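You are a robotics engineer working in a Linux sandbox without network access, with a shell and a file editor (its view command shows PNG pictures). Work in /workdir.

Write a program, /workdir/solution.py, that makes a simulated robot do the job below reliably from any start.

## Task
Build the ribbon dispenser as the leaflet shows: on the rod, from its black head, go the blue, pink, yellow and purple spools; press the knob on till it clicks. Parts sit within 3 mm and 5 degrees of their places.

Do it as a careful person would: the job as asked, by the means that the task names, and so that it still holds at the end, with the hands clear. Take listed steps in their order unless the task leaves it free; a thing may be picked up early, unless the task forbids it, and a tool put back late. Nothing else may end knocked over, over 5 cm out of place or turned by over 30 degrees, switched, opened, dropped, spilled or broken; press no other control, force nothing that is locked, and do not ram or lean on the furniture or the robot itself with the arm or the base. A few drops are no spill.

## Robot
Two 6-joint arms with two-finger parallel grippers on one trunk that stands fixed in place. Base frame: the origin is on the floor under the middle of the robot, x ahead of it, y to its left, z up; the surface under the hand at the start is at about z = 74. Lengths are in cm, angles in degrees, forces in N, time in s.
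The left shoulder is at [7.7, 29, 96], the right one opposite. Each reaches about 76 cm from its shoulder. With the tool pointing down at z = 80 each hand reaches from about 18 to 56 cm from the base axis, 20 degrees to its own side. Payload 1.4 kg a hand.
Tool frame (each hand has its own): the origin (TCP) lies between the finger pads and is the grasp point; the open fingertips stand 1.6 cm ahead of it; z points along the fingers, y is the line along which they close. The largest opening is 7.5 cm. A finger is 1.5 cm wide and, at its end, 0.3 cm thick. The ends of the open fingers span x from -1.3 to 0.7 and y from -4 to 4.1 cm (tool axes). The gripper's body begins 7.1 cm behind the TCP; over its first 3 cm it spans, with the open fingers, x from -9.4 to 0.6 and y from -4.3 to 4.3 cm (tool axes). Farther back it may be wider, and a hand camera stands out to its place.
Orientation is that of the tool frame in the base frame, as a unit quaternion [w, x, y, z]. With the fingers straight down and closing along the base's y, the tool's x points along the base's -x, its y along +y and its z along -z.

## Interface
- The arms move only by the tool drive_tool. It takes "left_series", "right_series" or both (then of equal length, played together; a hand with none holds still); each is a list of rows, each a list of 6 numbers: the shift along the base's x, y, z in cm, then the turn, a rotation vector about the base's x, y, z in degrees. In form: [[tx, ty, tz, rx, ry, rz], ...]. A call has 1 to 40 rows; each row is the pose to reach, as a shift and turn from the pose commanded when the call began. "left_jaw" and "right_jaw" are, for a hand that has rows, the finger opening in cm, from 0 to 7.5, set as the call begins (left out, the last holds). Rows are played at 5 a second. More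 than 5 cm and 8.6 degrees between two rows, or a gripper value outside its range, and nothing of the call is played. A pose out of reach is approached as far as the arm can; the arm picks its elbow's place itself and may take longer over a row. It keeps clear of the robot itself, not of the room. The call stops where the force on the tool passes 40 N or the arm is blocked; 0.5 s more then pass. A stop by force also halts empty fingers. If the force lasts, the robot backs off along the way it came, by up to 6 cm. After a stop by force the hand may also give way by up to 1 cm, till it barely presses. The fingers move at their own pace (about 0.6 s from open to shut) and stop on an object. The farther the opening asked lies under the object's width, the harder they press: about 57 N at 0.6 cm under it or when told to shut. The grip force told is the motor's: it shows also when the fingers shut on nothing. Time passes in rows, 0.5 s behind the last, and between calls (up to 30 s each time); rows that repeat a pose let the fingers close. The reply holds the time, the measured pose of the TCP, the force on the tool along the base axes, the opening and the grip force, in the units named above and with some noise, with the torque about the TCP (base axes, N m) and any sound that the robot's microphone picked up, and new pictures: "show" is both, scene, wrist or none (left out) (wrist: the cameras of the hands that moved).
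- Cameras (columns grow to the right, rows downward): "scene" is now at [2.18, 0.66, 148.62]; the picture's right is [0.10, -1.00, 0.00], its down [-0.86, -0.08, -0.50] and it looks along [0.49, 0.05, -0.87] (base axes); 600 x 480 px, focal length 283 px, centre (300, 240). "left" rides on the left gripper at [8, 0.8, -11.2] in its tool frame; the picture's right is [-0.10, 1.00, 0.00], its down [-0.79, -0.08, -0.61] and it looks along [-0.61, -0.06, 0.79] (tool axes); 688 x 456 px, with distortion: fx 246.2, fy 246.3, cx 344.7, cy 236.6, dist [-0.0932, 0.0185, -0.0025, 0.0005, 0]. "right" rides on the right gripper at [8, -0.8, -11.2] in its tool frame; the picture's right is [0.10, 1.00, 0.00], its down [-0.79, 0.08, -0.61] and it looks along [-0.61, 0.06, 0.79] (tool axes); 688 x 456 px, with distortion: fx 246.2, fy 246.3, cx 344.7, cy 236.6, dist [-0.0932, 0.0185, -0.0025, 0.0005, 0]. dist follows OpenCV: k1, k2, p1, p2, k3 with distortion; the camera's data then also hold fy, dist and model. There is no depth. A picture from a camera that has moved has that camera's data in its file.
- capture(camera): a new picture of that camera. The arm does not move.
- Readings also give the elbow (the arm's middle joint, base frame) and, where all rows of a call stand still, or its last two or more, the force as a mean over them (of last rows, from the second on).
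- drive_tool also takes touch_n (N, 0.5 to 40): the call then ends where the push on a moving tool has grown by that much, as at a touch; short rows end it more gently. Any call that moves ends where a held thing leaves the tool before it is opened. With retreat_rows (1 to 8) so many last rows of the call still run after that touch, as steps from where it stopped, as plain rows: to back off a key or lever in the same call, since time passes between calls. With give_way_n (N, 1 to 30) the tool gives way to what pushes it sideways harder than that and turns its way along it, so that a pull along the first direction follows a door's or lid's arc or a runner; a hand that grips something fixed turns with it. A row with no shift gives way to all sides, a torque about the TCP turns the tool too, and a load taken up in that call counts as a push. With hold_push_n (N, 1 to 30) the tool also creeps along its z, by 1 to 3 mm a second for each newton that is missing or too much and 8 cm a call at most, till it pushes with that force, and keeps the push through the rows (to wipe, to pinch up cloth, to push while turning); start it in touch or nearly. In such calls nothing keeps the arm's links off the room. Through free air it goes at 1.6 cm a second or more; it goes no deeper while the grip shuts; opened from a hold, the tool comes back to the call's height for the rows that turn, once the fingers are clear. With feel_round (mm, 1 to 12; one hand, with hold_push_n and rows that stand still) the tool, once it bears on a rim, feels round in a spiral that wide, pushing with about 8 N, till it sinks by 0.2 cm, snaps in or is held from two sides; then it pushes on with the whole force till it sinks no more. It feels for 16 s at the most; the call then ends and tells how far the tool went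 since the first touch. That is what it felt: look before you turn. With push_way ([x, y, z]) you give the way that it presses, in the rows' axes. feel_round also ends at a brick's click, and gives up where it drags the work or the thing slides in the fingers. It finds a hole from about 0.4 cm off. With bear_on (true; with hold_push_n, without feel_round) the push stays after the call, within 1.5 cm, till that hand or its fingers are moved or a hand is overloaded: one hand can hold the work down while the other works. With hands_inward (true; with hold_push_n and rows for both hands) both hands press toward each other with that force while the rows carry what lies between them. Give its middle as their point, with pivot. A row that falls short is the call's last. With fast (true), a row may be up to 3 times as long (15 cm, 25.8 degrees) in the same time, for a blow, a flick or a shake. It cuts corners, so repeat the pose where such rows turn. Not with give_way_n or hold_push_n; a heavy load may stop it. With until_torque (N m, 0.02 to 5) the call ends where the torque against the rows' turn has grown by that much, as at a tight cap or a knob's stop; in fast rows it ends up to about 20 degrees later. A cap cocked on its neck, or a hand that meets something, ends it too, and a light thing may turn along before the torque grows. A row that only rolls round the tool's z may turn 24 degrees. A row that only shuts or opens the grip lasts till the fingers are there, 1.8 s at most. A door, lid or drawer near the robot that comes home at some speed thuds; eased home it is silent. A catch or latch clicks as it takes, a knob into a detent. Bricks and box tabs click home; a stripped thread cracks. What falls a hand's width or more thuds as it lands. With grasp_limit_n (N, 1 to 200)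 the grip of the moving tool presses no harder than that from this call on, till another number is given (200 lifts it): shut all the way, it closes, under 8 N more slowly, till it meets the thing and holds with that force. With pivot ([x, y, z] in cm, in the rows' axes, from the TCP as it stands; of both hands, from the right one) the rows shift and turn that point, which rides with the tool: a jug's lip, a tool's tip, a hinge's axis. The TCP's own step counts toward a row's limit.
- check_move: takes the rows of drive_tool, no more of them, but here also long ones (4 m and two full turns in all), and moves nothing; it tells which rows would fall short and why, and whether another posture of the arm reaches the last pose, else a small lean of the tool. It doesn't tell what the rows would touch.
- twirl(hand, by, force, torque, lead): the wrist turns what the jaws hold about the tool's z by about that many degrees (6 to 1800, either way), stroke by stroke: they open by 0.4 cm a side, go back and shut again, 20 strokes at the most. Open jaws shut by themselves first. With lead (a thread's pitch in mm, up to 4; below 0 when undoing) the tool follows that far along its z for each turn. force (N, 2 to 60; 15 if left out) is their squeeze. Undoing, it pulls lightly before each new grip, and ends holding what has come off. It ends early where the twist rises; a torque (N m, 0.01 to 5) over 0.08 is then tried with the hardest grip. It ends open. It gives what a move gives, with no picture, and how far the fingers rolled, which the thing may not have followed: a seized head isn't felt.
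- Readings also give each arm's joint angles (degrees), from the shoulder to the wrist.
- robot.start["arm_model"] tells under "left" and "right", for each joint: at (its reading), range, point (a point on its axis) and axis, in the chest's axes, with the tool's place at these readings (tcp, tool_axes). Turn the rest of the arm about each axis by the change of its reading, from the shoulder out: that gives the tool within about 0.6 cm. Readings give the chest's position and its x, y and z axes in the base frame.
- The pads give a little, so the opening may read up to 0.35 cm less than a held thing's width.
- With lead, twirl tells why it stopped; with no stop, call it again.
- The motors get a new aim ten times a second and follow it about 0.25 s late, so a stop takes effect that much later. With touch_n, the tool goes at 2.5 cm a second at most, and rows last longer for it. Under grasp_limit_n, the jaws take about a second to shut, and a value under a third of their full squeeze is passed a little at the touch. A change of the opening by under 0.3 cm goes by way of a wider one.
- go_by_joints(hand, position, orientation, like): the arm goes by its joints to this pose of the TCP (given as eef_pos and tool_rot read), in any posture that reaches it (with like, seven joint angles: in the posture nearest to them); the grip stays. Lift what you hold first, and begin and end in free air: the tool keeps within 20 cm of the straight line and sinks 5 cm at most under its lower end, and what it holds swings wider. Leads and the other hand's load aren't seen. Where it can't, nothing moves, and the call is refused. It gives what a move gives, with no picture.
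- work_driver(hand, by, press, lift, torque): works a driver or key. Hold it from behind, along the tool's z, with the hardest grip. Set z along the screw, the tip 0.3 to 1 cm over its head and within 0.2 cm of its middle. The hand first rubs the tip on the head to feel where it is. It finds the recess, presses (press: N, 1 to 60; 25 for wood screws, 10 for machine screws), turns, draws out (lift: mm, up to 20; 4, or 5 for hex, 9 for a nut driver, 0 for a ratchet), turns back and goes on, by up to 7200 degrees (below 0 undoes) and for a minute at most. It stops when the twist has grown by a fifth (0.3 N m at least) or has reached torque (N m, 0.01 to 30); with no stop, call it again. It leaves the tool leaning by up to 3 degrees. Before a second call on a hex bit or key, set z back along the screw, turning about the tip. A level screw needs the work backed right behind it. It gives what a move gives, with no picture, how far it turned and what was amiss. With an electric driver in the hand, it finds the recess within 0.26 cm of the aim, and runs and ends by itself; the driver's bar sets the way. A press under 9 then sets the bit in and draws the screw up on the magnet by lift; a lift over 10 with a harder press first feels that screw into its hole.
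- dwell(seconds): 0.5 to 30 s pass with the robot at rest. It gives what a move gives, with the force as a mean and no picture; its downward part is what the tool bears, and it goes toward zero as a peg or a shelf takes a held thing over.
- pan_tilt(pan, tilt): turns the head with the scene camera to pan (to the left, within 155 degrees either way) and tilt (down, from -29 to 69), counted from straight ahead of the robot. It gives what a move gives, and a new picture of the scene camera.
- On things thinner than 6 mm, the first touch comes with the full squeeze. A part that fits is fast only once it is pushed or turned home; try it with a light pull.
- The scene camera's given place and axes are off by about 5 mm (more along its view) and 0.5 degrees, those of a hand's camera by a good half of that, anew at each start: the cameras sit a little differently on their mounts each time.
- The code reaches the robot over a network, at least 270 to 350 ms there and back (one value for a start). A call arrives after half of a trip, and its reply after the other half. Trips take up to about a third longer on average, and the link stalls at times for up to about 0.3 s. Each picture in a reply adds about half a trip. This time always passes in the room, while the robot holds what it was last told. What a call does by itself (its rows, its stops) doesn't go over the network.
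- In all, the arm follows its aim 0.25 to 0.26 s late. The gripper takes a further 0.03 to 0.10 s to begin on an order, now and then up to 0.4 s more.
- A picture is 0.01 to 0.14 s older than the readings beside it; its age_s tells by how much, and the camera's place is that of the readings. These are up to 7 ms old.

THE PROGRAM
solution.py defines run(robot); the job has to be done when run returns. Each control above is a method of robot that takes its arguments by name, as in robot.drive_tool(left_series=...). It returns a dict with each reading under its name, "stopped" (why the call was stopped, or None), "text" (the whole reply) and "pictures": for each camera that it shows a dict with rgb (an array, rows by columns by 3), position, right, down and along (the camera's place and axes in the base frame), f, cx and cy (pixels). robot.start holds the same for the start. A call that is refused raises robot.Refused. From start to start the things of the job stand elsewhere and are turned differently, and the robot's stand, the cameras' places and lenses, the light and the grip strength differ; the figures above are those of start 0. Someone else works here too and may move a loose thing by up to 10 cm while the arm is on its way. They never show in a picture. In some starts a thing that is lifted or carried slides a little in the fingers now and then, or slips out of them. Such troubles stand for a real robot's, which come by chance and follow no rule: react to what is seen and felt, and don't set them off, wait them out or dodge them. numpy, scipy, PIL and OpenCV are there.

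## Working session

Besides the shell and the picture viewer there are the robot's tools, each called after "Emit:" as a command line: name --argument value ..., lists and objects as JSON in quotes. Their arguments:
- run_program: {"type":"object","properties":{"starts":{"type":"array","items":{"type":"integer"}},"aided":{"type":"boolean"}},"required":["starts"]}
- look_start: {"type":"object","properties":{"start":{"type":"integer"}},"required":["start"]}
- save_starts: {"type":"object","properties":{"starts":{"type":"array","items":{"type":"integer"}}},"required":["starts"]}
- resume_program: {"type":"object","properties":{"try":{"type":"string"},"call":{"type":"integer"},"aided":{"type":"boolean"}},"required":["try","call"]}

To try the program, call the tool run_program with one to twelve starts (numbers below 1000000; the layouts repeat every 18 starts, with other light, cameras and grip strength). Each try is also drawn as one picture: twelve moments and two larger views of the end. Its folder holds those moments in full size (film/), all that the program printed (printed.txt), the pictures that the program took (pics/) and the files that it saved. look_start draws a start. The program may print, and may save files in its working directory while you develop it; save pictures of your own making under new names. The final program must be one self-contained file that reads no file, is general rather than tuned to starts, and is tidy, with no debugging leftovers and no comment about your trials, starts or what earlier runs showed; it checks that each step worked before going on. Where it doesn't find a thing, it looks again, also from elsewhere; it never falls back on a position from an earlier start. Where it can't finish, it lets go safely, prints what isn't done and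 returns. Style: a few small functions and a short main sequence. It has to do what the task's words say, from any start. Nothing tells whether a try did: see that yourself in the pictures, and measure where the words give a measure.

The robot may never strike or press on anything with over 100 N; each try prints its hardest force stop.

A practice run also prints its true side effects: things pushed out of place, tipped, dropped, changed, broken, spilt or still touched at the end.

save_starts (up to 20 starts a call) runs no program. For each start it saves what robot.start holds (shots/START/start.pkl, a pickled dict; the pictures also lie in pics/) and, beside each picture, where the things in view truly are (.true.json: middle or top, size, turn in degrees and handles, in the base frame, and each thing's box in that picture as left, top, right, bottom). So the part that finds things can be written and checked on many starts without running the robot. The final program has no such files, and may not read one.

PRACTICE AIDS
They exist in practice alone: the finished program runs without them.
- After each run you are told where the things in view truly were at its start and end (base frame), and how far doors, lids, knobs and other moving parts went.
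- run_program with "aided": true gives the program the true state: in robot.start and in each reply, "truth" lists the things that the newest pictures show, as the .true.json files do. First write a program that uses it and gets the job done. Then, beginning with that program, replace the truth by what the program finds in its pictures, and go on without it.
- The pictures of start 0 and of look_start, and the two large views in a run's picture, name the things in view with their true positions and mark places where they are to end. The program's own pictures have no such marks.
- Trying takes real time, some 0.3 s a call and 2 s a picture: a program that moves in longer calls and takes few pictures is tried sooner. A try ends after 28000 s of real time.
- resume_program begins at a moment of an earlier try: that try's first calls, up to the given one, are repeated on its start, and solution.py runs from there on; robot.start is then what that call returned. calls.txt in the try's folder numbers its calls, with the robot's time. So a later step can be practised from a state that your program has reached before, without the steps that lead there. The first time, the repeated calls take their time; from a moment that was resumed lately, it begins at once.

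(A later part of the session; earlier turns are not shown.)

```bash
cd /workdir && cat src/a_geometry.py src/b_shapes.py src/c_tracker.py
```

```text
"""Builds the ribbon dispenser. Lengths are in cm, angles in degrees, poses are 4 x 4 matrices."""
import collections
import itertools

import cv2
import numpy as np
from numpy.linalg import inv, norm
from scipy.spatial import ConvexHull
from scipy.spatial.transform import Rotation

X, Y, Z = np.eye(3)


# ---------------------------------------------------------------- poses and solids

def shift(x=0.0, y=0.0, z=0.0):
    pose = np.eye(4)
    pose[:3, 3] = x, y, z
    return pose


def turn(x=0.0, y=0.0, z=0.0):
    pose = np.eye(4)
    pose[:3, :3] = cv2.Rodrigues(np.radians([x, y, z]))[0]
    return pose


def step(six):
    """The pose made of a shift and a rotation vector."""
    return shift(*six[:3]) @ turn(*six[3:])


def pose_of(place, axes):
    pose = shift(*place)
    pose[:3, :3] = Rotation.from_matrix(np.transpose(axes)).as_matrix()
    return pose


def rotvec(pose):
    return Rotation.from_matrix(pose[:3, :3]).as_rotvec(degrees=True)


def between(a, b):
    """The shift and turn, in the base's axes, that lead from pose a to pose b."""
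    return np.r_[b[:3, 3] - a[:3, 3], rotvec(b @ inv(a))]


def moved(pose, six):
    """The pose after a shift and a turn in the base's axes."""
    new = turn(*six[3:]) @ pose
    new[:3, 3] = pose[:3, 3] + six[:3]
    return new


def apply(pose, points):
    return np.asarray(points) @ pose[:3, :3].T + pose[:3, 3]


def unit(v):
    return v / (norm(v, axis=-1, keepdims=True) + 1e-12)


def angle(a, b):
    return np.degrees(np.arccos(np.clip(unit(a) @ unit(b), -1, 1)))


class Hull:
    """A convex solid with flat faces."""

    def __init__(self, corners, paint, spacing=0.3):
        corners = np.array(corners, float)
        hull = ConvexHull(corners)
        self.paint = paint
        self.planes = np.unique(hull.equations.round(6) + 0.0, axis=0)
        on = np.abs(corners @ self.planes[:, :3].T + self.planes[:, 3]) < 1e-4
        rows = []
        for i, j in itertools.combinations(sorted(hull.vertices), 2):
            faces = np.flatnonzero(on[i] & on[j])
            if len(faces) == 2:
                way = corners[j] - corners[i]
                count = int(norm(way) / spacing + 0.5)
                rows += [[*(corners[i] + way * (k + 0.5) / count), *unit(way), *faces] for k in range(count)]
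        rows = np.array(rows)
        self.points, self.ways, self.faces = rows[:, :3], rows[:, 3:6], rows[:, 6:].astype(int)
        self.skin = np.vstack([corners, self.points])

    def distance(self, points):
        return (points @ self.planes[:, :3].T + self.planes[:, 3]).max(1)

    def hit(self, eye, rays):
        """How far along each ray the solid begins, and its normal there."""
        slope = rays @ self.planes[:, :3].T + 1e-12
        far = -(self.planes[:, :3] @ eye + self.planes[:, 3]) / slope
        entries = np.where(slope < 0, far, -np.inf)
        enter, leave = entries.max(1), np.where(slope > 0, far, np.inf).min(1)
        return np.where((enter < leave) & (enter > 0), enter, np.inf), self.planes[entries.argmax(1), :3]

    def edges(self, eye):
        """Points on the edges that face the eye, and the edges' directions."""
        facing = (self.planes[:, :3] @ eye + self.planes[:, 3] > 0)[self.faces].any(1)
        return self.points[facing], self.ways[facing]


class Drum:
    """A cylinder that runs from low to high along one of its part's axes."""

    def __init__(self, radius, low, high, paint, axis=Z, at=(0, 0, 0)):
        self.radius, self.half, self.paint, self.axis = radius, (high - low) / 2, paint, axis
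        self.middle = at + axis * (low + high) / 2
        phases = np.linspace(0, 2 * np.pi, max(20, int(radius * 20)), endpoint=False)[:, None]
        self.spokes = np.cos(phases) * np.roll(axis, 1) + np.sin(phases) * np.roll(axis, 2)
        self.spine = self.middle + np.arange(0.15 - self.half, self.half - 0.1, 0.25)[:, None] * axis
        levels = np.linspace(-self.half, self.half, int(self.half * 2) + 2)
        self.skin = np.vstack([self.middle + axis * level + radius * self.spokes[::2] for level in levels])

    def distance(self, points):
        along = (points - self.middle) @ self.axis
        across = norm(points - self.middle - along[:, None] * self.axis, axis=1)
        return np.maximum(np.abs(along) - self.half, across - self.radius)

    def hit(self, eye, rays):
        level, slope = (eye - self.middle) @ self.axis, rays @ self.axis + 1e-12
        start, flat = eye - self.middle - level * self.axis, rays - slope[:, None] * self.axis
        a, b = (flat * flat).sum(1) + 1e-12, flat @ start
        root = np.sqrt(np.maximum(b * b - a * (start @ start - self.radius ** 2), 0))
        wall, cap = (-b - root) / a, -level / slope - self.half / np.abs(slope)
        enter = np.maximum(wall, cap)
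        leave = np.minimum((root - b) / a, cap + 2 * self.half / np.abs(slope))
        normals = np.where((wall > cap)[:, None], unit(start + flat * wall[:, None]),
                           -np.sign(slope)[:, None] * self.axis)
        return np.where((enter < leave) & (enter > 0), enter, np.inf), normals

    def edges(self, eye):
        level = (eye - self.middle) @ self.axis
        flat = eye - self.middle - level * self.axis
        cos = min(self.radius / (norm(flat) + 1e-9), 1)
        points, ways = [], []
        for side in (1, -1):
            near = (self.spokes @ flat > self.radius) & (self.half > 0.1)
            spokes = self.spokes[near | (side * level > self.half)]
            points.append(self.middle + side * self.half * self.axis + self.radius * spokes)
            ways.append(np.cross(spokes, self.axis))
            if cos < 1:
                flank = cos * unit(flat) + side * np.sqrt(1 - cos * cos) * np.cross(self.axis, unit(flat))
                points.append(self.spine + self.radius * flank)
                ways.append(np.tile(self.axis, (len(self.spine), 1)))
        return np.vstack(points), np.vstack(ways)


class Ball:
    def __init__(self, radius, middle, paint):
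        self.radius, self.middle, self.paint = radius, middle, paint
        self.skin = middle + radius * np.vstack([np.eye(3), -np.eye(3)])

    def distance(self, points):
        return norm(points - self.middle, axis=1) - self.radius

    def hit(self, eye, rays):
        start = eye - self.middle
        a, b = (rays * rays).sum(1), rays @ start
        square = b * b - a * (start @ start - self.radius ** 2)
        enter = (-b - np.sqrt(np.abs(square))) / a
        return np.where((square > 0) & (enter > 0), enter, np.inf), unit(start + rays * enter[:, None])

    def edges(self, eye):
        view = unit(eye - self.middle)
        side, phases = unit(np.cross(view, X + Y / 3)), np.linspace(0, 2 * np.pi, 16, endpoint=False)[:, None]
        spokes = np.cos(phases) * side + np.sin(phases) * np.cross(view, side)
        return self.middle + self.radius * spokes, np.cross(spokes, view)


def box(xs, ys, zs, paint, spacing=0.3):
    """A box; a single number stands for that far to both sides."""
    spans = [(-s, s) if np.isscalar(s) else s for s in (xs, ys, zs)]
    return Hull(list(itertools.product(*spans)), paint, spacing)
# ---------------------------------------------------------------- the kit and the hands

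COLOURS = ("blue", "pink", "yellow", "purple")
PAINT = {"board": (165, 147, 120), "beech": (155, 129, 99), "walnut": (105, 75, 58), "slot": (95, 75, 52),
         "pit": (35, 28, 26), "white": (215, 212, 212), "steel": (150, 150, 150), "black": (42, 42, 44),
         "red": (162, 60, 58), "blue": (85, 110, 172), "pink": (197, 118, 143), "yellow": (195, 170, 76),
         "purple": (120, 84, 150), "table": (117, 145, 138)}
TABLE, BOARD_THICK = 74.0, 0.6
HOLDER_X, HOLDER_YS, ROD_REST = 3.5, (16.5, 22.5), (-5.8, 29.5, 2.0)
BASE_TOP, SLOT_Y, SLOT_FLOOR = 2.2, 6.1, 0.8
UPRIGHT_TOP, PEG_TOP, HOLE_Z = 8.9, 10.4, 4.4
AXIS_Z, CRADLE_Z, SPOOL_WIDE, SPOOL_YS = SLOT_FLOOR + HOLE_Z, 5.12, 2.6, (4.15, 1.45, -1.25, -4.05)
HEAD_Y, HEAD, ROD_STEP, ROD_END = 6.7, 1.8, 13.4, 14.5


def board_shape():
    """The origin is in the middle of the top; the ledge is at the far side."""
    solids = [box(10.5, 34, (-BOARD_THICK, 0), "board", 0.8), box((9.7, 10.5), 34, (0, 2.4), "beech", 0.8)]
    solids += [box((HOLDER_X - 4, HOLDER_X + 4), (y - 1.55, y + 1.55), (0, 1.35), "beech", 0.5) for y in HOLDER_YS]
    return solids + [box((-7.7, -4.3), (y - 0.5, y + 0.5), (0, 1.7), "unseen") for y in (19, 28)]


def base_shape():
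    solids = [box(4.2, 8.5, (0.15, BASE_TOP), "beech", 0.4)]
    for side in (1, -1):
        solids.append(box((side * 1.5, side * 2.3), 5.4, (BASE_TOP, 3.0), "beech", 0.4))
        solids.append(box(2.56, (side * SLOT_Y - 0.55, side * SLOT_Y + 0.55), (BASE_TOP - 0.1, BASE_TOP + 0.005),
                          "slot", 0.25))
    return solids


def upright_shape():
    return [box(2.5, 0.5, (0, UPRIGHT_TOP), "walnut"), Drum(0.4, UPRIGHT_TOP, PEG_TOP - 0.4, "beech"),
            Ball(0.4, Z * (PEG_TOP - 0.4), "beech"), Drum(0.47, -0.505, 0.505, "bore", Y, Z * HOLE_Z)]


def spool_shape(colour):
    return [Drum(2.38, -1.2, 1.2, colour), Drum(2.6, 1.2, 1.3, colour), Drum(2.6, -1.3, -1.2, colour),
            Drum(1.62, -1.305, 1.305, "white"), Drum(0.64, -1.31, 1.31, "pit")]


def rod_shape():
    """The origin is under the head; z runs to the tip."""
    return [Drum(1.19, -HEAD, 0, "black"), Drum(0.4, 0, ROD_STEP, "steel"),
            Drum(0.28, ROD_STEP, ROD_END - 0.28, "steel"), Ball(0.28, Z * (ROD_END - 0.28), "steel")]


def knob_shape():
    """The hole opens toward -z."""
    return [Drum(1.2, -0.9, 0.9, "red"), Drum(0.3, -0.905, 0, "pit")]


def handle_shape():
    return [box(1.0, 7.4, 0.6, "walnut")] + [Drum(0.48, -0.605, 0.605, "bore", Z, Y * y) for y in (SLOT_Y, -SLOT_Y)]


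def finger_shape(side):
    """The origin is on the pad."""
    tip = [(0.6, 0, 1.6), (-0.6, 0, 1.7), (0.6, 0.14, 1.6), (-0.6, 0.14, 1.7)]
    waist = [(0.63, 0, -1.0), (-2.63, 0, -1.0), (0.63, 0.62, -1.0), (-2.63, 0.62, -1.0)]
    knuckle = [(0.7, 0, -4.7), (-5.5, 0, -4.7), (0.7, 2.04, -4.7), (-5.5, 2.04, -4.7)]
    brace = [(-5.7, 0, -3.2), (-5.7, 1.2, -3.2), (-5.7, 0, -6.6), (-5.7, 2.4, -6.6), (-5.7, 2.4, -4.7)]
    heel = [(-9.9, y, z) for y in (0, 0.8) for z in (-4.7, -6.6)]
    pieces = [(tip + waist, "black", 0.3), (waist + knuckle, "black", 0.3), (tip[1::2] + brace, "air", 0.6),
              (brace + heel, "air", 0.8)]
    return ([Hull(np.array(corners) * (1, side, 1), *look) for corners, *look in pieces]
            + [box((-6.4, 0.8), (0, side * 2.4), (-6.6, -4.6), "unseen", 0.8)])


def palm_shape(camera):
    """The gripper's body and motor, and the camera on its stalk."""
    cube = np.array(list(itertools.product((-1, 1), repeat=3)))
    stalk = np.vstack([apply(camera, -0.8 * Z) + 0.5 * cube, (-2, 0, -13) + 0.5 * cube])
    return [box((-9.4, 0.7), 4.7, (-9.6, -6.6), "unseen", 1.0), Drum(3.0, -20, -9.6, "unseen", Z, -4.4 * X),
            box((-2.4, 0.7), 4.7, (-6.6, -6.0), "unseen", 1.0),
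            Hull(apply(camera, 1.3 * (cube - 0.6 * Z)), "air", 1.3), Hull(stalk, "air", 1.0)]


def surroundings_shape():
    """The table, and the room behind and beside the board that is left to other things."""
    behind = [(x, y, z) for x, z in ((12, 0), (20, 28), (40, 0), (40, 28)) for y in (-60, 60)]
    return [box(40, 70, (-5, -BOARD_THICK), "unseen", 20), Hull(behind, "air", 20),
            box(25, (-70, -38), (-1, 4.5), "air", 20)]
# ---------------------------------------------------------------- seeing

class Frame:
    """A rigid thing whose pose is kept relative to its parent's."""

    def __init__(self, name, parent, local, shape, index):
        self.name, self.parent, self.local, self.shape = name, parent, local, shape
        self.index = np.arange(6 * index, 6 * index + 6)
        self.shown, self.match = 0, 0.0  # how much edge the last picture should show, and the share found
        self.twins, self.rests, self.grips, self.pinched = [], [], [], 0.0
        self.skin = np.vstack([solid.skin for solid in shape] or [np.zeros((0, 3))])

    @property
    def pose(self):
        return self.local if self.parent is None else self.parent.pose @ self.local

    @property
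    def place(self):
        return self.pose[:3, 3]

    def rides_on(self, other):
        return self is other or (self.parent is not None and self.parent.rides_on(other))


class Picture:
    def __init__(self, data):
        self.rgb = cv2.GaussianBlur(data["rgb"].astype(np.float32), (0, 0), 0.6)
        self.focal = np.array([data["f"], data.get("fy", data["f"])])
        self.centre = np.array([data["cx"], data["cy"]])
        self.lens = np.array(data.get("dist", np.zeros(5)), float)

    def pixels(self, flat):
        """From the ideal image plane at distance 1 to pixels."""
        k1, k2, p1, p2, k3 = self.lens
        x, y = flat[..., 0], flat[..., 1]
        r = x * x + y * y
        gain = 1 + r * (k1 + r * (k2 + r * k3))
        bent = np.stack([x * gain + 2 * p1 * x * y + p2 * (r + 2 * x * x),
                         y * gain + 2 * p2 * x * y + p1 * (r + 2 * y * y)], -1)
        return bent * self.focal + self.centre

    def inside(self, flat):
        pixels = self.pixels(np.clip(flat, -3, 3))
        return ((pixels > 4) & (pixels < np.array(self.rgb.shape[1::-1]) - 5)).all(-1)

    def sample(self, flat):
        return cv2.remap(self.rgb, self.pixels(flat).astype(np.float32), None, cv2.INTER_LINEAR,
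                         borderMode=cv2.BORDER_REPLICATE)


TINT = np.array([[0.2, 1, 0], [0.2, -1, 1], [0.2, 0, -1]])  # from log RGB to brightness and two hues


def cast(frames, eye, rays):
    """For each ray, how far it gets and the tint that it should meet (nan if unknown)."""
    depth, tint = np.full(len(rays), np.inf), np.full((len(rays), 3), np.nan)
    for frame in frames:
        pose = frame.pose
        own_eye, own_rays = apply(inv(pose), eye), rays @ pose[:3, :3]
        ways = unit(own_rays)
        for solid in (solid for solid in frame.shape if solid.paint != "air"):
            low, high = solid.skin.min(0), solid.skin.max(0)
            middle = (low + high) / 2 - own_eye
            near = np.flatnonzero(middle @ middle - (ways @ middle) ** 2 < (norm(high - low) / 2 + 0.1) ** 2)
            far, normals = solid.hit(own_eye, own_rays[near])
            first = far < depth[near]
            light = 0.5 * (np.maximum(normals[first] @ pose[2, :3], -0.3) - 1)
            depth[near[first]] = far[first]
            tint[near[first]] = (np.log(PAINT.get(solid.paint, [np.nan] * 3)) + light[:, None]) @ TINT
    return depth, tint


class Edges:
    """The model's edges that a camera should see, each with the likeliest edges near it in the picture."""

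    def __init__(self, frames, camera, picture, only=None):
        self.frames, self.camera, self.picture, self.focal = frames, camera, picture, picture.focal[0]
        pose = camera.pose
        self.eye, self.axes = pose[:3, 3], pose[:3, :3]
        rows = np.vstack([np.zeros((0, 8)), *self.outlines(only)])
        seen = (rows[:, :3] - self.eye) @ self.axes
        keep = (seen[:, 2] > 1) & picture.inside(seen[:, :2] / np.maximum(seen[:, 2:], 1))
        rows, seen = rows[keep], seen[keep]
        flat, ways = seen[:, :2] / seen[:, 2:], rows[:, 3:6] @ self.axes
        along = ways[:, :2] - flat * ways[:, 2:]
        across = unit(along)[:, ::-1] * (1, -1)
        rays = np.vstack([np.c_[flat + across * off / self.focal, np.ones(len(flat))] for off in (0, 1.5, -1.5)])
        depth, tint = cast(frames, self.eye, rays @ self.axes.T)
        depth, tint = depth.reshape(3, -1), tint.reshape(3, -1, 3)
        keep = (depth[0] > seen[:, 2] - 0.06) & (depth.min(0) > seen[:, 2] - 1.0)
        keep &= ~(norm(tint[1] - tint[2], axis=1) < 0.12)
        self.points, self.owner, self.solid = rows[keep, :3], rows[keep, 6].astype(int), rows[keep, 7].astype(int)
        self.ways = rows[keep, 3:6]
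        self.flat, self.across, self.depth = flat[keep], across[keep], seen[keep, 2]
        self.weight = np.minimum(norm(along[keep], axis=1) * 0.1 * self.focal / self.depth, 1)
        self.expected = np.nan_to_num(tint[1] - tint[2])[keep]
        self.offsets, self.quality = np.zeros((2, len(self.flat), 1))

    def outlines(self, only):
        """Rows of point, direction and owner; with only, of the frames that it moves against the camera."""
        for number, frame in enumerate(self.frames):
            if only and frame.rides_on(only) == self.camera.rides_on(only):
                continue
            if frame.name == "finger" and (frame.pinched or frame.parent is not self.camera.parent):
                continue
            pose = frame.pose
            for k, solid in enumerate(frame.shape):
                if solid.paint not in ("unseen", "air"):
                    points, ways = solid.edges(apply(inv(pose), self.eye))
                    yield np.c_[apply(pose, points), ways @ pose[:3, :3].T, np.tile((number, k), (len(points), 1))]

    def measure(self, reach):
        """Finds the offsets in pixels of the best colour steps across each edge, and how well they suit it."""
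        if not len(self.flat):
            return self
        picture, expected = self.picture, self.expected
        offsets = np.arange(-reach - 2, reach + 3)
        line = self.flat[:, None] + self.across[:, None] * offsets[:, None] / self.focal
        along = (self.across[:, ::-1] * (1, -1))[:, None] / self.focal
        colours = np.mean([picture.sample(line + along * off) for off in (-1.3, 0, 1.3)], 0)
        rise, level = colours[:, 2:] - colours[:, :-2], colours[:, 2:-2] + 12
        size = norm(rise, axis=2)
        before, here, after = size[:, :-2], size[:, 1:-1], size[:, 2:]
        change = (rise[:, 1:-1] / level) @ TINT
        agree = np.where(norm(expected, axis=1)[:, None] > 0.12, (unit(change) * unit(expected)[:, None]).sum(2), 0.5)
        strength = norm(change, axis=2) / (0.04 + 0.08 * norm(expected, axis=1))[:, None]
        quality = (here >= before) * (here > after) * np.clip(agree * 1.5, 0, 1) * (1 - np.exp(-strength ** 2))
        quality *= 1 - np.exp(-(here / 7) ** 2)
        exact = offsets[2:-2] + 0.5 * (after - before) / np.maximum(2 * here - before - after, 1e-6)
        best = np.argsort(-quality, axis=1)[:, :2 + reach // 5]
        self.offsets, self.quality = np.take_along_axis(exact, best, 1), np.take_along_axis(quality, best, 1)
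        return self

    def slopes(self, frame):
        """How many pixels each edge moves for a shift or turn of the frame in its own axes."""
        sign = np.array([f.rides_on(frame) - self.camera.rides_on(frame) for f in self.frames])[self.owner]
        pull = np.c_[self.across, -(self.across * self.flat).sum(1)] @ self.axes.T
        pull *= (sign * self.focal / self.depth)[:, None]
        pose = frame.pose
        return np.c_[pull @ pose[:3, :3], np.radians(np.cross(self.points - pose[:3, 3], pull) @ pose[:3, :3])]

    def nearest(self, moves, width):
        """The offset that each edge takes as its own once it has moved, and the trust in it."""
        trust = self.quality * np.exp(-0.5 * np.minimum(((self.offsets - moves[:, None]) / width) ** 2, 50))
        rows, best = np.arange(len(moves)), trust.argmax(1)
        return np.clip(self.offsets[rows, best], -99, 99), trust[rows, best]

    def search(self, slopes, root, random, count):
        """The step of one frame that lays most edges on the picture's; root is that of the step's covariance."""
        slopes = slopes @ root
        rows = random.permutation(np.flatnonzero(slopes.any(1)))[:300]
        if len(rows) < 8:
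            return np.zeros(6)
        slopes, offsets = slopes[rows], self.offsets[rows].astype(np.float32)
        quality = (self.quality[rows] * self.weight[rows, None]).astype(np.float32)
        tries = random.normal(size=(count, 6)) * np.linspace(0, 1.5, count)[:, None]
        for width in np.geomspace(max(1.0, 0.4 * norm(slopes, axis=1).mean()), 0.9, 7):
            miss = offsets - (tries @ slopes.T).astype(np.float32)[..., None]
            trust = quality * np.exp(-0.5 * np.minimum((miss / np.float32(width)) ** 2, 50))
            score = trust.max(2).sum(1) - 0.5 * (tries ** 2).sum(1)
            trust /= (0.3 + trust.sum(2, keepdims=True)) * width ** 2 * 4
            stiffness = (slopes.T * trust.sum(2)[:, None]) @ slopes + np.eye(6)
            tries += np.linalg.solve(stiffness, ((trust * miss).sum(2) @ slopes - tries)[..., None])[..., 0]
        return root @ tries[score.argmax()]


class Scene:
    """All frames with the joint uncertainty of their poses: a Kalman filter fed by edges in pictures."""

    def __init__(self):
        self.frames, self.spread, self.random = [], np.zeros((0, 0)), np.random.default_rng(0)

    def add(self, name, parent, local, shape=(), doubt=(0, 0)):
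        frame = Frame(name, parent, local, shape, len(self.frames))
        self.frames.append(frame)
        self.spread = np.pad(self.spread, (0, 6))
        self.loosen(frame, doubt)
        return frame

    def loosen(self, frame, doubt, axes=None):
        """Adds doubt (cm and degrees, one value or three of each) along the frame's axes or those of a pose."""
        root = np.diag(np.r_[np.ones(3) * doubt[0], np.ones(3) * doubt[1]])
        if axes is not None:
            own = inv(frame.pose) @ axes
            lever = np.radians(np.cross(own[:3, 3], own[:3, :3].T).T)
            root = np.block([[own[:3, :3], lever], [np.zeros((3, 3)), own[:3, :3]]]) @ root
        self.spread[np.ix_(frame.index, frame.index)] += root @ root.T

    def put(self, frame, parent, pose, doubt, axes=None):
        """Forgets what was known of the frame's pose and begins anew."""
        frame.parent, frame.local = parent, inv(parent.pose) @ pose
        self.spread[frame.index] = self.spread[:, frame.index] = 0
        self.loosen(frame, doubt, axes)

    def nudge(self, origins, steps):
        for frame, origin in zip(self.frames, origins):
            frame.local = origin @ step(steps[frame.index])

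    def seek(self, frame, camera, picture, tries=1):
        """Shifts the frame alone onto the picture, and tells what share of the edges that it moves is there."""
        origin, found = frame.local, []
        root = np.linalg.cholesky(self.spread[np.ix_(frame.index, frame.index)] + 1e-10 * np.eye(6))
        for attempt in range(tries):
            frame.local = origin @ step(root @ self.random.normal(size=6) * np.sqrt(attempt) * 0.5)
            for share in np.array([1, 0.35, 0.12]) * (1 + 0.1 * attempt):
                edges = Edges(self.frames, camera, picture, frame)
                slopes = edges.slopes(frame)
                reach = int(min(4 + 2.5 * share * norm(slopes @ root, axis=1).max(initial=0), 70))
                change = edges.measure(reach).search(slopes, root * share, self.random, 10 + reach)
                frame.local = frame.local @ step(change)
                if reach < 16:
                    break
            found.append((edges.weight @ edges.nearest(slopes @ change, 1.0)[1] / (edges.weight.sum() + 1), frame.local))
            if found[-1][0] > 0.45 or (attempt == 0 and edges.weight.sum() < 15):
                break
        best = max(found, key=lambda f: f[0])
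        match, frame.local = best if best[0] > found[0][0] + 0.1 else found[0]
        return match

    def fit(self, camera, picture, unsure=(), tries=1):
        """Lays the model on the picture: first each unsure frame by a wide search, then all together."""
        origins, steps = [f.local for f in self.frames], np.zeros(len(self.spread))
        for frame in unsure:
            origin = frame.local
            self.seek(frame, camera, picture, tries)
            steps[frame.index] = change = between(np.eye(4), inv(origin) @ frame.local)
            self.spread[np.ix_(frame.index, frame.index)] += 0.2 * np.outer(change, change)
        for widths in ((2.5, 2.0, 1.5, 1.2, 1.0), (1.2, 1.0, 0.8, 0.7, 0.7)):
            edges, start = Edges(self.frames, camera, picture).measure(5), steps
            slopes = np.hstack([edges.slopes(frame) for frame in self.frames])
            for width in widths:
                offsets, trust = edges.nearest(slopes @ (steps - start), width)
                weighted = slopes.T * trust * edges.weight / (1.5 * width) ** 2
                spread = np.linalg.solve(np.eye(len(steps)) + self.spread @ (weighted @ slopes), self.spread)
                steps = spread @ (weighted @ (offsets + slopes @ start))
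            self.nudge(origins, steps)
        self.spread = (spread + spread.T) / 2
        for number, frame in enumerate(self.frames):
            weight = edges.weight * (edges.owner == number)
            frame.shown, frame.match = weight.sum(), weight @ trust / (weight.sum() + 1e-9)
```

```bash
cd /workdir && cat src/d_kinematics.py src/e_arm.py src/f_job.py
```

```text
# ---------------------------------------------------------------- moving

JOINTS = [0, 1, 3, 4, 5, 6]  # the readings that belong to joints that move


def swing(a, b, axis):
    """The turn about the axis that leads from direction a to direction b."""
    return np.degrees(np.arctan2(np.linalg.det([axis, a, b]), a @ b - (a @ axis) * (b @ axis)))


class Chain:
    """An arm's kinematics: a yaw joint, three pitch joints and two joints that cross in the wrist."""

    def __init__(self, model, chest):
        self.rest, self.range = np.array(model["at"])[JOINTS], np.array(model["range"])[JOINTS]
        self.points = apply(chest, model["point"])[JOINTS]
        self.axes = unit(np.array(model["axis"])[JOINTS] @ chest[:3, :3].T)
        self.tool = chest @ pose_of(model["tcp"], model["tool_axes"])
        self.wrist = self.points[5] + self.axes[5] * (self.axes[5] @ (self.points[4] - self.points[5]))

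    def links(self, joints):
        """How each link has moved from its rest."""
        moves = [shift(*point) @ turn(*axis * change) @ shift(*-point)
                 for point, axis, change in zip(self.points, self.axes, joints - self.rest)]
        return list(itertools.accumulate(moves, np.matmul))

    def pose(self, joints):
        return self.links(joints)[-1] @ self.tool

    def slopes(self, joints):
        """The tool's shift and turn for a degree of each joint."""
        links = self.links(joints)
        axes = np.array([link[:3, :3] @ axis for link, axis in zip(links, self.axes)])
        levers = (links[-1] @ self.tool)[:3, 3] - [apply(link, point) for link, point in zip(links, self.points)]
        return np.vstack([np.radians(np.cross(axes, levers)).T, axes.T])

    def solve(self, pose):
        """The joints for a pose of the tool, and their least distance in degrees from a limit."""
        foot, shoulder, elbow, forearm = self.points[:4]
        up, pitch, _, _, lean, roll = self.axes
        move = pose @ inv(self.tool)
        yaw = swing(self.wrist - foot, apply(move, self.wrist) - foot, up)
        move = shift(*foot) @ turn(*-yaw * up) @ shift(*-foot) @ move
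        aim, before = move[:3, :3] @ roll, swing(pitch, roll, lean)
        leaned, pitched = np.sign(before) * angle(pitch, aim) - before, swing(roll, aim, pitch)
        rolled = swing(lean, (turn(*-leaned * lean) @ turn(*-pitched * pitch) @ move)[:3, :3] @ lean, roll)
        span = apply(move, self.wrist) + apply(turn(*pitched * pitch), forearm - self.wrist) - shoulder
        upper, lower = elbow - shoulder, forearm - elbow
        cos = (span @ span - upper @ upper - lower @ lower) / (2 * norm(upper) * norm(lower))
        bent = np.degrees(np.arccos(np.clip(cos, -1, 0.99))) - swing(upper, lower, pitch)
        raised = swing(upper + apply(turn(*bent * pitch), lower), span, pitch)
        joints = (self.rest + [yaw, raised, bent, pitched - raised - bent, leaned, rolled] + 180) % 360 - 180
        stretch = norm(upper) + norm(lower) - norm(span) - 0.2
        return joints, min((joints - self.range[:, 0]).min() - 1, (self.range[:, 1] - joints).min() - 1, 3 * stretch)

    def nearest(self, pose):
        """Joints within their limits that come close to the pose."""
        return np.clip(self.solve(pose)[0], self.range[:, 0] + 1, self.range[:, 1] - 1)
class Trouble(Exception):
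    """A step went wrong and may be tried again."""


STICTION = np.array([0.2, 0.35, -0.45, 0.5, 0.5, 0.5])  # how far each joint may rest off its command
DOWN = turn(0, 180)


class Arm:
    """One arm. It takes true poses, and learns from its camera how they differ from its readings."""

    def __init__(self, job, side):
        start, scene = job.robot.start, job.scene
        self.job, self.side, self.sign = job, side, 1 if side == "left" else -1
        self.chain = Chain(start["arm_model"][side], pose_of(start["chest position"], start["chest axes"]))
        self.aim = self.pose_in(start)
        mount = inv(self.aim) @ camera_pose(start["pictures"][side])
        self.reading = scene.add("reading", None, self.aim)
        self.tool = scene.add(side + " hand", self.reading, np.eye(4), palm_shape(mount), (0.7, 3.2))
        self.camera = scene.add("camera", self.tool, mount, doubt=(0.22, 0.3))
        self.fingers = [scene.add("finger", self.tool, np.eye(4), finger_shape(s)) for s in (1, -1)]
        self.held, self.lessons, self.weights, self.leftover = None, [], np.zeros(21), np.zeros(6)
        self.width, self.force, self.checks = None, None, 0
        self.read(start)

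    def pose_in(self, reply):
        w, *xyz = reply[self.side + "_tool_rot"]
        return pose_of(reply[self.side + "_eef_pos"], Rotation.from_quat([*xyz, w]).as_matrix().T)

    def read(self, reply):
        before, self.reading.local = self.reading.local, self.pose_in(reply)
        self.tool.local = inv(self.reading.local) @ moved(self.reading.local, self.error(self.reading.local))
        way = between(before, self.reading.local)
        way = min(norm(way[:3]) + 0.3 * norm(way[3:]), 15)
        self.job.scene.loosen(self.tool, (0.04 + 0.02 * way, 0.15 + 0.05 * way))
        self.width = reply[self.side + "_width"]
        self.force = np.array(reply.get(self.side + "_mean force", reply[self.side + "_ft_force"]))
        for finger, side in zip(self.fingers, (1, -1)):
            finger.local, finger.pinched = shift(y=side * self.width / 2), bool(self.held)

    def causes(self, reading):
        """How joint offsets, sag, and offsets at the tool and at the shoulder would displace the tool."""
        slopes = self.chain.slopes(self.chain.nearest(reading))
        lever = reading[:3, :3] @ (-4.4, 0, -11)
        load = (np.degrees(slopes[2]) + np.cross(slopes[3:].T, lever)[:, 2]) * (0, 0.03, 0.03, 0.07, 0.07, 0)
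        at_tool = np.vstack([reading[:3, :3], np.zeros((3, 3))])
        return np.hstack([1.5 * slopes, slopes * load, 0.4 * at_tool, np.diag([0.9, 0.9, 0.5, 0.3, 0.3, 0.3])])

    def error(self, reading):
        return self.causes(reading) @ self.weights + self.leftover

    def learn(self):
        """Takes in where the last picture has shown the tool to be."""
        causes, error = self.causes(self.reading.pose), between(self.reading.pose, self.tool.pose)
        self.lessons = [old for old in self.lessons if norm(old[0] - causes) > 0.4] + [(causes, error)]
        noise = np.array([0.1, 0.1, 0.1, 0.25, 0.25, 0.25])
        rows = np.vstack([c / noise[:, None] for c, _ in self.lessons])
        wanted = np.hstack([e / noise for _, e in self.lessons])
        self.weights = np.linalg.solve(rows.T @ rows + np.eye(rows.shape[1]), rows.T @ wanted)
        self.leftover = error - causes @ self.weights

    def command(self, pose):
        """The reading at which the tool truly has this pose."""
        return moved(pose, -self.error(moved(pose, -self.error(pose))))

    def reach(self, pose):
        """Degrees left to the nearest joint limit."""
        margin = self.chain.solve(pose)[1]
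        return self.chain.solve(moved(pose, -self.error(pose)))[1] if abs(margin) < 15 else margin

    def play(self, commands, jaw=None, **options):
        """Drives through the commands, and tells whether something has stopped the arm."""
        if jaw is not None:
            options[self.side + "_jaw"] = float(np.clip(jaw, 0, 7.5))
        for first in range(0, len(commands), 40):
            chunk = commands[first:first + 40]
            options[self.side + "_series"] = [between(self.aim, command).tolist() for command in chunk]
            stopped = self.job.call("drive_tool", **options)["stopped"]
            self.aim = chunk[-1]
            off = between(self.aim, self.reading.pose)
            if stopped or "hold_push_n" in options or norm(off[:3]) > 1.0 or norm(off[3:]) > 2.5:
                self.aim, self.checks = self.reading.pose, 0
            self.check_hold()
            if stopped:
                return True
        return False

    def drive(self, commands, jaw=None):
        if self.play(commands, jaw):
            raise Trouble(f"the {self.side} arm was stopped")

    def check_hold(self):
        if self.held and self.width < self.held.pinched - 0.45:
            part = self.let_go()
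            self.job.lose(part)
            raise Trouble(f"the {part.name} slipped out of the fingers")

    def let_go(self, parent=None, doubt=(0.1, 1.5)):
        part, self.held = self.held, None
        self.job.scene.put(part, parent or self.job.board, part.pose, doubt)
        return part

    def line(self, goal, pace):
        """Commands along the straight way to the goal, so many cm apart."""
        way = between(self.aim, self.command(goal))
        count = int(max(norm(way[:3]), norm(way[3:]) / 2.7) / pace) + 1
        return [moved(self.aim, way * (k + 1) / count) for k in range(count)]

    def quiver(self, commands, sizes):
        """Shakes the commands by about the joints' stiction, so that the joints come to the middle of it."""
        slopes = self.chain.slopes(self.chain.nearest(commands[-1]))
        return [moved(command, slopes @ (STICTION * sizes[k]) * (-1) ** k) for k, command in enumerate(commands)]

    def move(self, goal, pace=1.0, exact=False, free=True):
        """Goes straight to the goal. An exact move through free air also shows where the command truly lies."""
        commands = self.line(goal, pace)
        commands += self.quiver(commands[-1:] * 9, np.r_[np.linspace(1.7, 0.5, 8), 0] if exact else [0])
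        self.drive(commands)
        if exact and free:
            self.checks = min(self.checks + 1, 6)
            self.aim = moved(self.aim, between(self.aim, self.reading.pose) / (self.checks + 0.2))

    def wriggle(self, goal, sway):
        """Creeps to the goal and rocks the held part about its own origin, so that its far end finds into a hole."""
        way, part = between(self.aim, self.command(goal)), self.held.local
        rocks = [turn(z=17 * k) @ turn(sway * np.sin(k * np.pi / 2)) @ turn(z=-17 * k) for k in range(33)]
        self.drive([moved(self.aim, way * (k + 1) / 33) @ part @ rock @ inv(part) for k, rock in enumerate(rocks)])

    def grip(self, jaw, **options):
        self.play([self.aim] * 2, jaw, **options)

    def travel(self, goal, jaw=None):
        """Goes to the goal: straight up, across by the joints at the lowest height that is clear, and down."""
        ends, ways = (self.aim, self.command(goal)), []
        lowest = min(end[2, 3] for end in ends)
        for height in np.arange(lowest, max(lowest + 1, self.job.board.place[2] + 25), 2.0):
            up, down = ([self.chain.nearest(shift(z=z) @ end) for z in np.linspace(0, max(height - end[2, 3], 0), 6)]
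                        for end in ends)
            across = self.by_joints([up[-1], down[-1]])
            room = min(self.job.room(self, moved(c, self.error(c)), max(self.width, jaw or 0), slack=1.0) for c in across)
            ways.append((room, self.by_joints(up) + across + self.by_joints(down[::-1])))
            if room > 1.5:
                break
        self.drive(max(ways, key=lambda way: way[0])[1], jaw)

    def by_joints(self, stops):
        """Commands that lead through these sets of joint angles, and slow down toward both ends."""
        lengths = [0]
        for a, b in zip(stops, stops[1:]):
            speeds = [self.chain.slopes(joints) @ (b - a) for joints in (a, (a + b) / 2, b)]
            lengths.append(lengths[-1] + 1e-6 + max(max(norm(s[:3]) / 2.0, norm(s[3:]) / 5.5) for s in speeds))
        even = np.linspace(0, 1, int(lengths[-1]) + (4 if lengths[-1] > 0.01 else 2))[1:]
        eased = (even - 0.06 * np.sin(2 * np.pi * even)) * lengths[-1]
        return [self.chain.pose(np.array([np.interp(at, lengths, joint) for joint in np.transpose(stops)])) for at in eased]

    def park(self):
        """Takes the hand to its own side, out of the scene camera's view of the board."""
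        goal = shift(*self.chain.points[0][:2] + (19, 13 * self.sign), self.chain.points[1][2]) @ turn(y=-10) @ DOWN
        if norm(self.tool.place - goal[:3, 3]) > 4:
            self.travel(goal)


def camera_pose(data):
    return pose_of(data["position"], [data["right"], data["down"], data["along"]])
# ---------------------------------------------------------------- knowing where things are

def spins(degrees):
    return [turn(z=z) for z in np.arange(0, 360, degrees)]


ROUND = spins(7.5)
HALF_TURN = spins(180)
NOWHERE = shift(z=-1000)
RESTING = ((0.4, 0.4, 0.05), (1, 1, 4))  # the doubt about a thing that lies on a level surface
TIPPED = shift(2.6, 0, -1.3) @ turn(y=-16) @ shift(-2.6, 0, 1.3)  # a spool let go like this settles on its rim

Grip = collections.namedtuple("Grip", "cost tool width let_go")


def grips(width, at, tilts, back=0.0, cost=0.0, let_go=np.eye(4)):
    """Grips of a part, the best first: tilted about the line on which the fingers close, and drawn back."""
    return [Grip(cost + 0.25 * k, at @ turn(y=-tilt) @ DOWN @ shift(z=-back), width, let_go)
            for k, tilt in enumerate(tilts)]


class Job:
    """The robot, and what it knows of the kit."""

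    def __init__(self, robot):
        self.robot, self.scene, self.sounds, self.pictures = robot, Scene(), [], {}
        self.floor = self.scene.add("floor", None, np.eye(4))
        self.head = self.scene.add("head", None, np.eye(4))
        self.camera = self.scene.add("camera", self.head, np.eye(4), doubt=((0.3, 0.3, 0.7), 0.4))
        self.board = self.scene.add("board", self.floor, NOWHERE, board_shape())
        self.around = self.scene.add("surroundings", self.board, np.eye(4), surroundings_shape())
        self.base = self.scene.add("base", self.floor, NOWHERE, base_shape())
        flat, on_side, over, across = np.eye(4), turn(90), turn(180), turn(z=90)
        self.uprights = [self.part("upright", upright_shape(), HALF_TURN, [on_side, flat],
                                   grips(1.0, shift(z=7), (10, 20, 0, 30, 40, 48))
                                   + grips(5.0, shift(z=6.5) @ across, (52, 60, -42), 1.5, 3)) for _ in HOLDER_YS]
        self.spools = [self.part(colour + " spool", spool_shape(colour), ROUND + [over @ spin for spin in ROUND],
                                 [flat, on_side], grips(5.2, flat, (44, 48, 40, 52), 0.9, 0, TIPPED)
                                 + grips(5.2, shift(z=-0.5), (108, 115, 100, 92, 122, 128), 1.0)) for colour in COLOURS]
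        self.rod = self.part("rod", rod_shape(), ROUND, [turn(93.5)],
                             grips(2.38, shift(z=-1.4), (136, 140, 133, 105, 90, 70), 0.8)
                             + grips(2.38, shift(z=-1.1), (-100, -90), 0.8, 2))
        self.knob = self.part("knob", knob_shape(), ROUND, [flat, over, on_side],
                              grips(2.4, shift(z=0.4), (-30, -25, -33, 48), 0.75) + grips(2.4, flat, (140, -132), 1.3, 2))
        self.handle = self.part("handle", handle_shape(), HALF_TURN + [over @ spin for spin in HALF_TURN],
                                [flat, turn(y=90)], grips(2.0, shift(z=-0.25) @ across, (15, 0, -15), 1.65)
                                + grips(2.0, shift(z=-0.05) @ across, (30, 42), 1.65, 0.5)
                                + grips(2.0, shift(y=-3, z=-0.05) @ across, (30, 42), 1.65, 1.5))
        self.parts = [*self.uprights, *self.spools, self.rod, self.knob, self.handle]
        self.arms = self.left, self.right = Arm(self, "left"), Arm(self, "right")

    def part(self, name, shape, twins, rests, ways_to_grip):
        """A loose part, with the turns that leave it looking the same and the ways in which it can lie."""
        part = self.scene.add(name, self.floor, NOWHERE, shape)
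        part.twins, part.rests, part.grips = twins, rests, ways_to_grip
        return part

    def call(self, control, **arguments):
        reply = getattr(self.robot, control)(**arguments)
        self.sounds += [line for line in reply["text"].splitlines() if "sound" in line or "heard" in line]
        if "left_eef_pos" in reply:
            for arm in self.arms:
                arm.read(reply)
        return reply

    def other(self, arm):
        return self.right if arm is self.left else self.left

    def lose(self, part):
        self.scene.put(part, self.floor, NOWHERE, (0, 0))

    def is_lost(self, part):
        return part.parent is self.floor

    def look(self, arm, *unsure):
        """Takes a picture with the hand's camera, fits the model to it and follows up what is not as expected."""
        picture = self.pictures[arm.camera] = Picture(self.call("capture", camera=arm.side)["pictures"][arm.side])
        self.scene.loosen(self.base, ((0.02, 0.02, 0), (0, 0, 0.1)))
        for part in self.parts:
            self.scene.loosen(part, (0.01, 0.15))
        self.scene.fit(arm.camera, picture, [arm.tool, *unsure], tries=12)
        if (self.board.shown * self.board.match + self.base.shown * self.base.match
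                < 0.25 * (self.board.shown + self.base.shown) - 5):
            self.scene.put(arm.tool, arm.reading, moved(arm.reading.pose, arm.error(arm.reading.pose)), (0.7, 3))
            raise Trouble(f"the {arm.side} camera does not show what it should")
        for thing in [self.base, *self.parts]:
            if thing.match < 0.3 and thing.shown > (30 if thing in unsure else 70):
                self.follow_up(arm.camera, thing)
        for each in self.arms:
            each.leftover += between(each.reading.pose, each.tool.pose) - each.error(each.reading.pose)
        arm.learn()

    def follow_up(self, camera, thing):
        """Looks for a thing that is not where it was: first close by, and then all over the picture."""
        scene, picture, before = self.scene, self.pictures[camera], (thing.local, self.scene.spread.copy())
        lying = thing.parent is self.board
        middle = thing.parent.pose if thing.parent.name.endswith("hand") else shift(*apply(thing.pose, thing.skin.mean(0)))
        scene.loosen(thing, ((0.8, 0.8, 0), (0, 0, 8)) if thing is self.base else (0.5, 8), middle)
        if scene.seek(thing, camera, picture, tries=8) > 0.5 or (lying and spot(self, camera, thing)):
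            scene.fit(camera, picture)
        else:
            thing.local, scene.spread = before

    def overview(self, pan=None, tilt=58):
        """Takes a picture with the scene camera, the hands out of its way."""
        for arm in self.arms:
            arm.park()
        pan = np.degrees(np.arctan2(*self.board.place[1::-1])) if pan is None else pan
        data = self.call("pan_tilt", pan=float(pan), tilt=tilt)["pictures"]["scene"]
        self.head.local, self.pictures[self.camera] = camera_pose(data), Picture(data)
        self.scene.loosen(self.camera, (0.1, 0.1))

    def room(self, arm, pose, width, ignore=(), slack=0.0):
        """The hand's least distance from other things, as a multiple of what its errors call for."""
        pieces = [(arm.tool, pose)] + [(f, pose @ shift(y=s * width / 2)) for f, s in zip(arm.fingers, (1, -1))]
        if arm.held and arm.held not in ignore:
            pieces.append((arm.held, pose @ arm.held.local))
        skin, least = np.vstack([apply(at, piece.skin) for piece, at in pieces]), 4.0
        for thing in self.scene.frames:
            if thing.shape and not any(thing.rides_on(frame) for frame in (arm.tool, *ignore)):
                care = 2 if thing.rides_on(self.other(arm).tool) else 1
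                least = min(least, gap(thing, thing.pose, skin, pose, slack) / care)
                points = apply(thing.pose, thing.skin)
                points = points[((points > skin.min(0) - 3) & (points < skin.max(0) + 3)).all(1)]
                if len(points):
                    least = min(least, *(gap(piece, at, points, pose, slack) / care for piece, at in pieces))
        return least


def gap(thing, pose, points, tool, slack):
    """The points' least distance from a thing; one unit is 1.5 mm at the TCP and more away from it."""
    own = apply(inv(pose), points)
    near = ((own > thing.skin.min(0) - 3) & (own < thing.skin.max(0) + 3)).all(1)
    if not near.any():
        return np.inf
    distance = np.min([solid.distance(own[near]) for solid in thing.shape], 0) - slack
    return (distance / (0.12 + 0.035 * norm(points[near] - tool[:3, 3], axis=1))).min()
```

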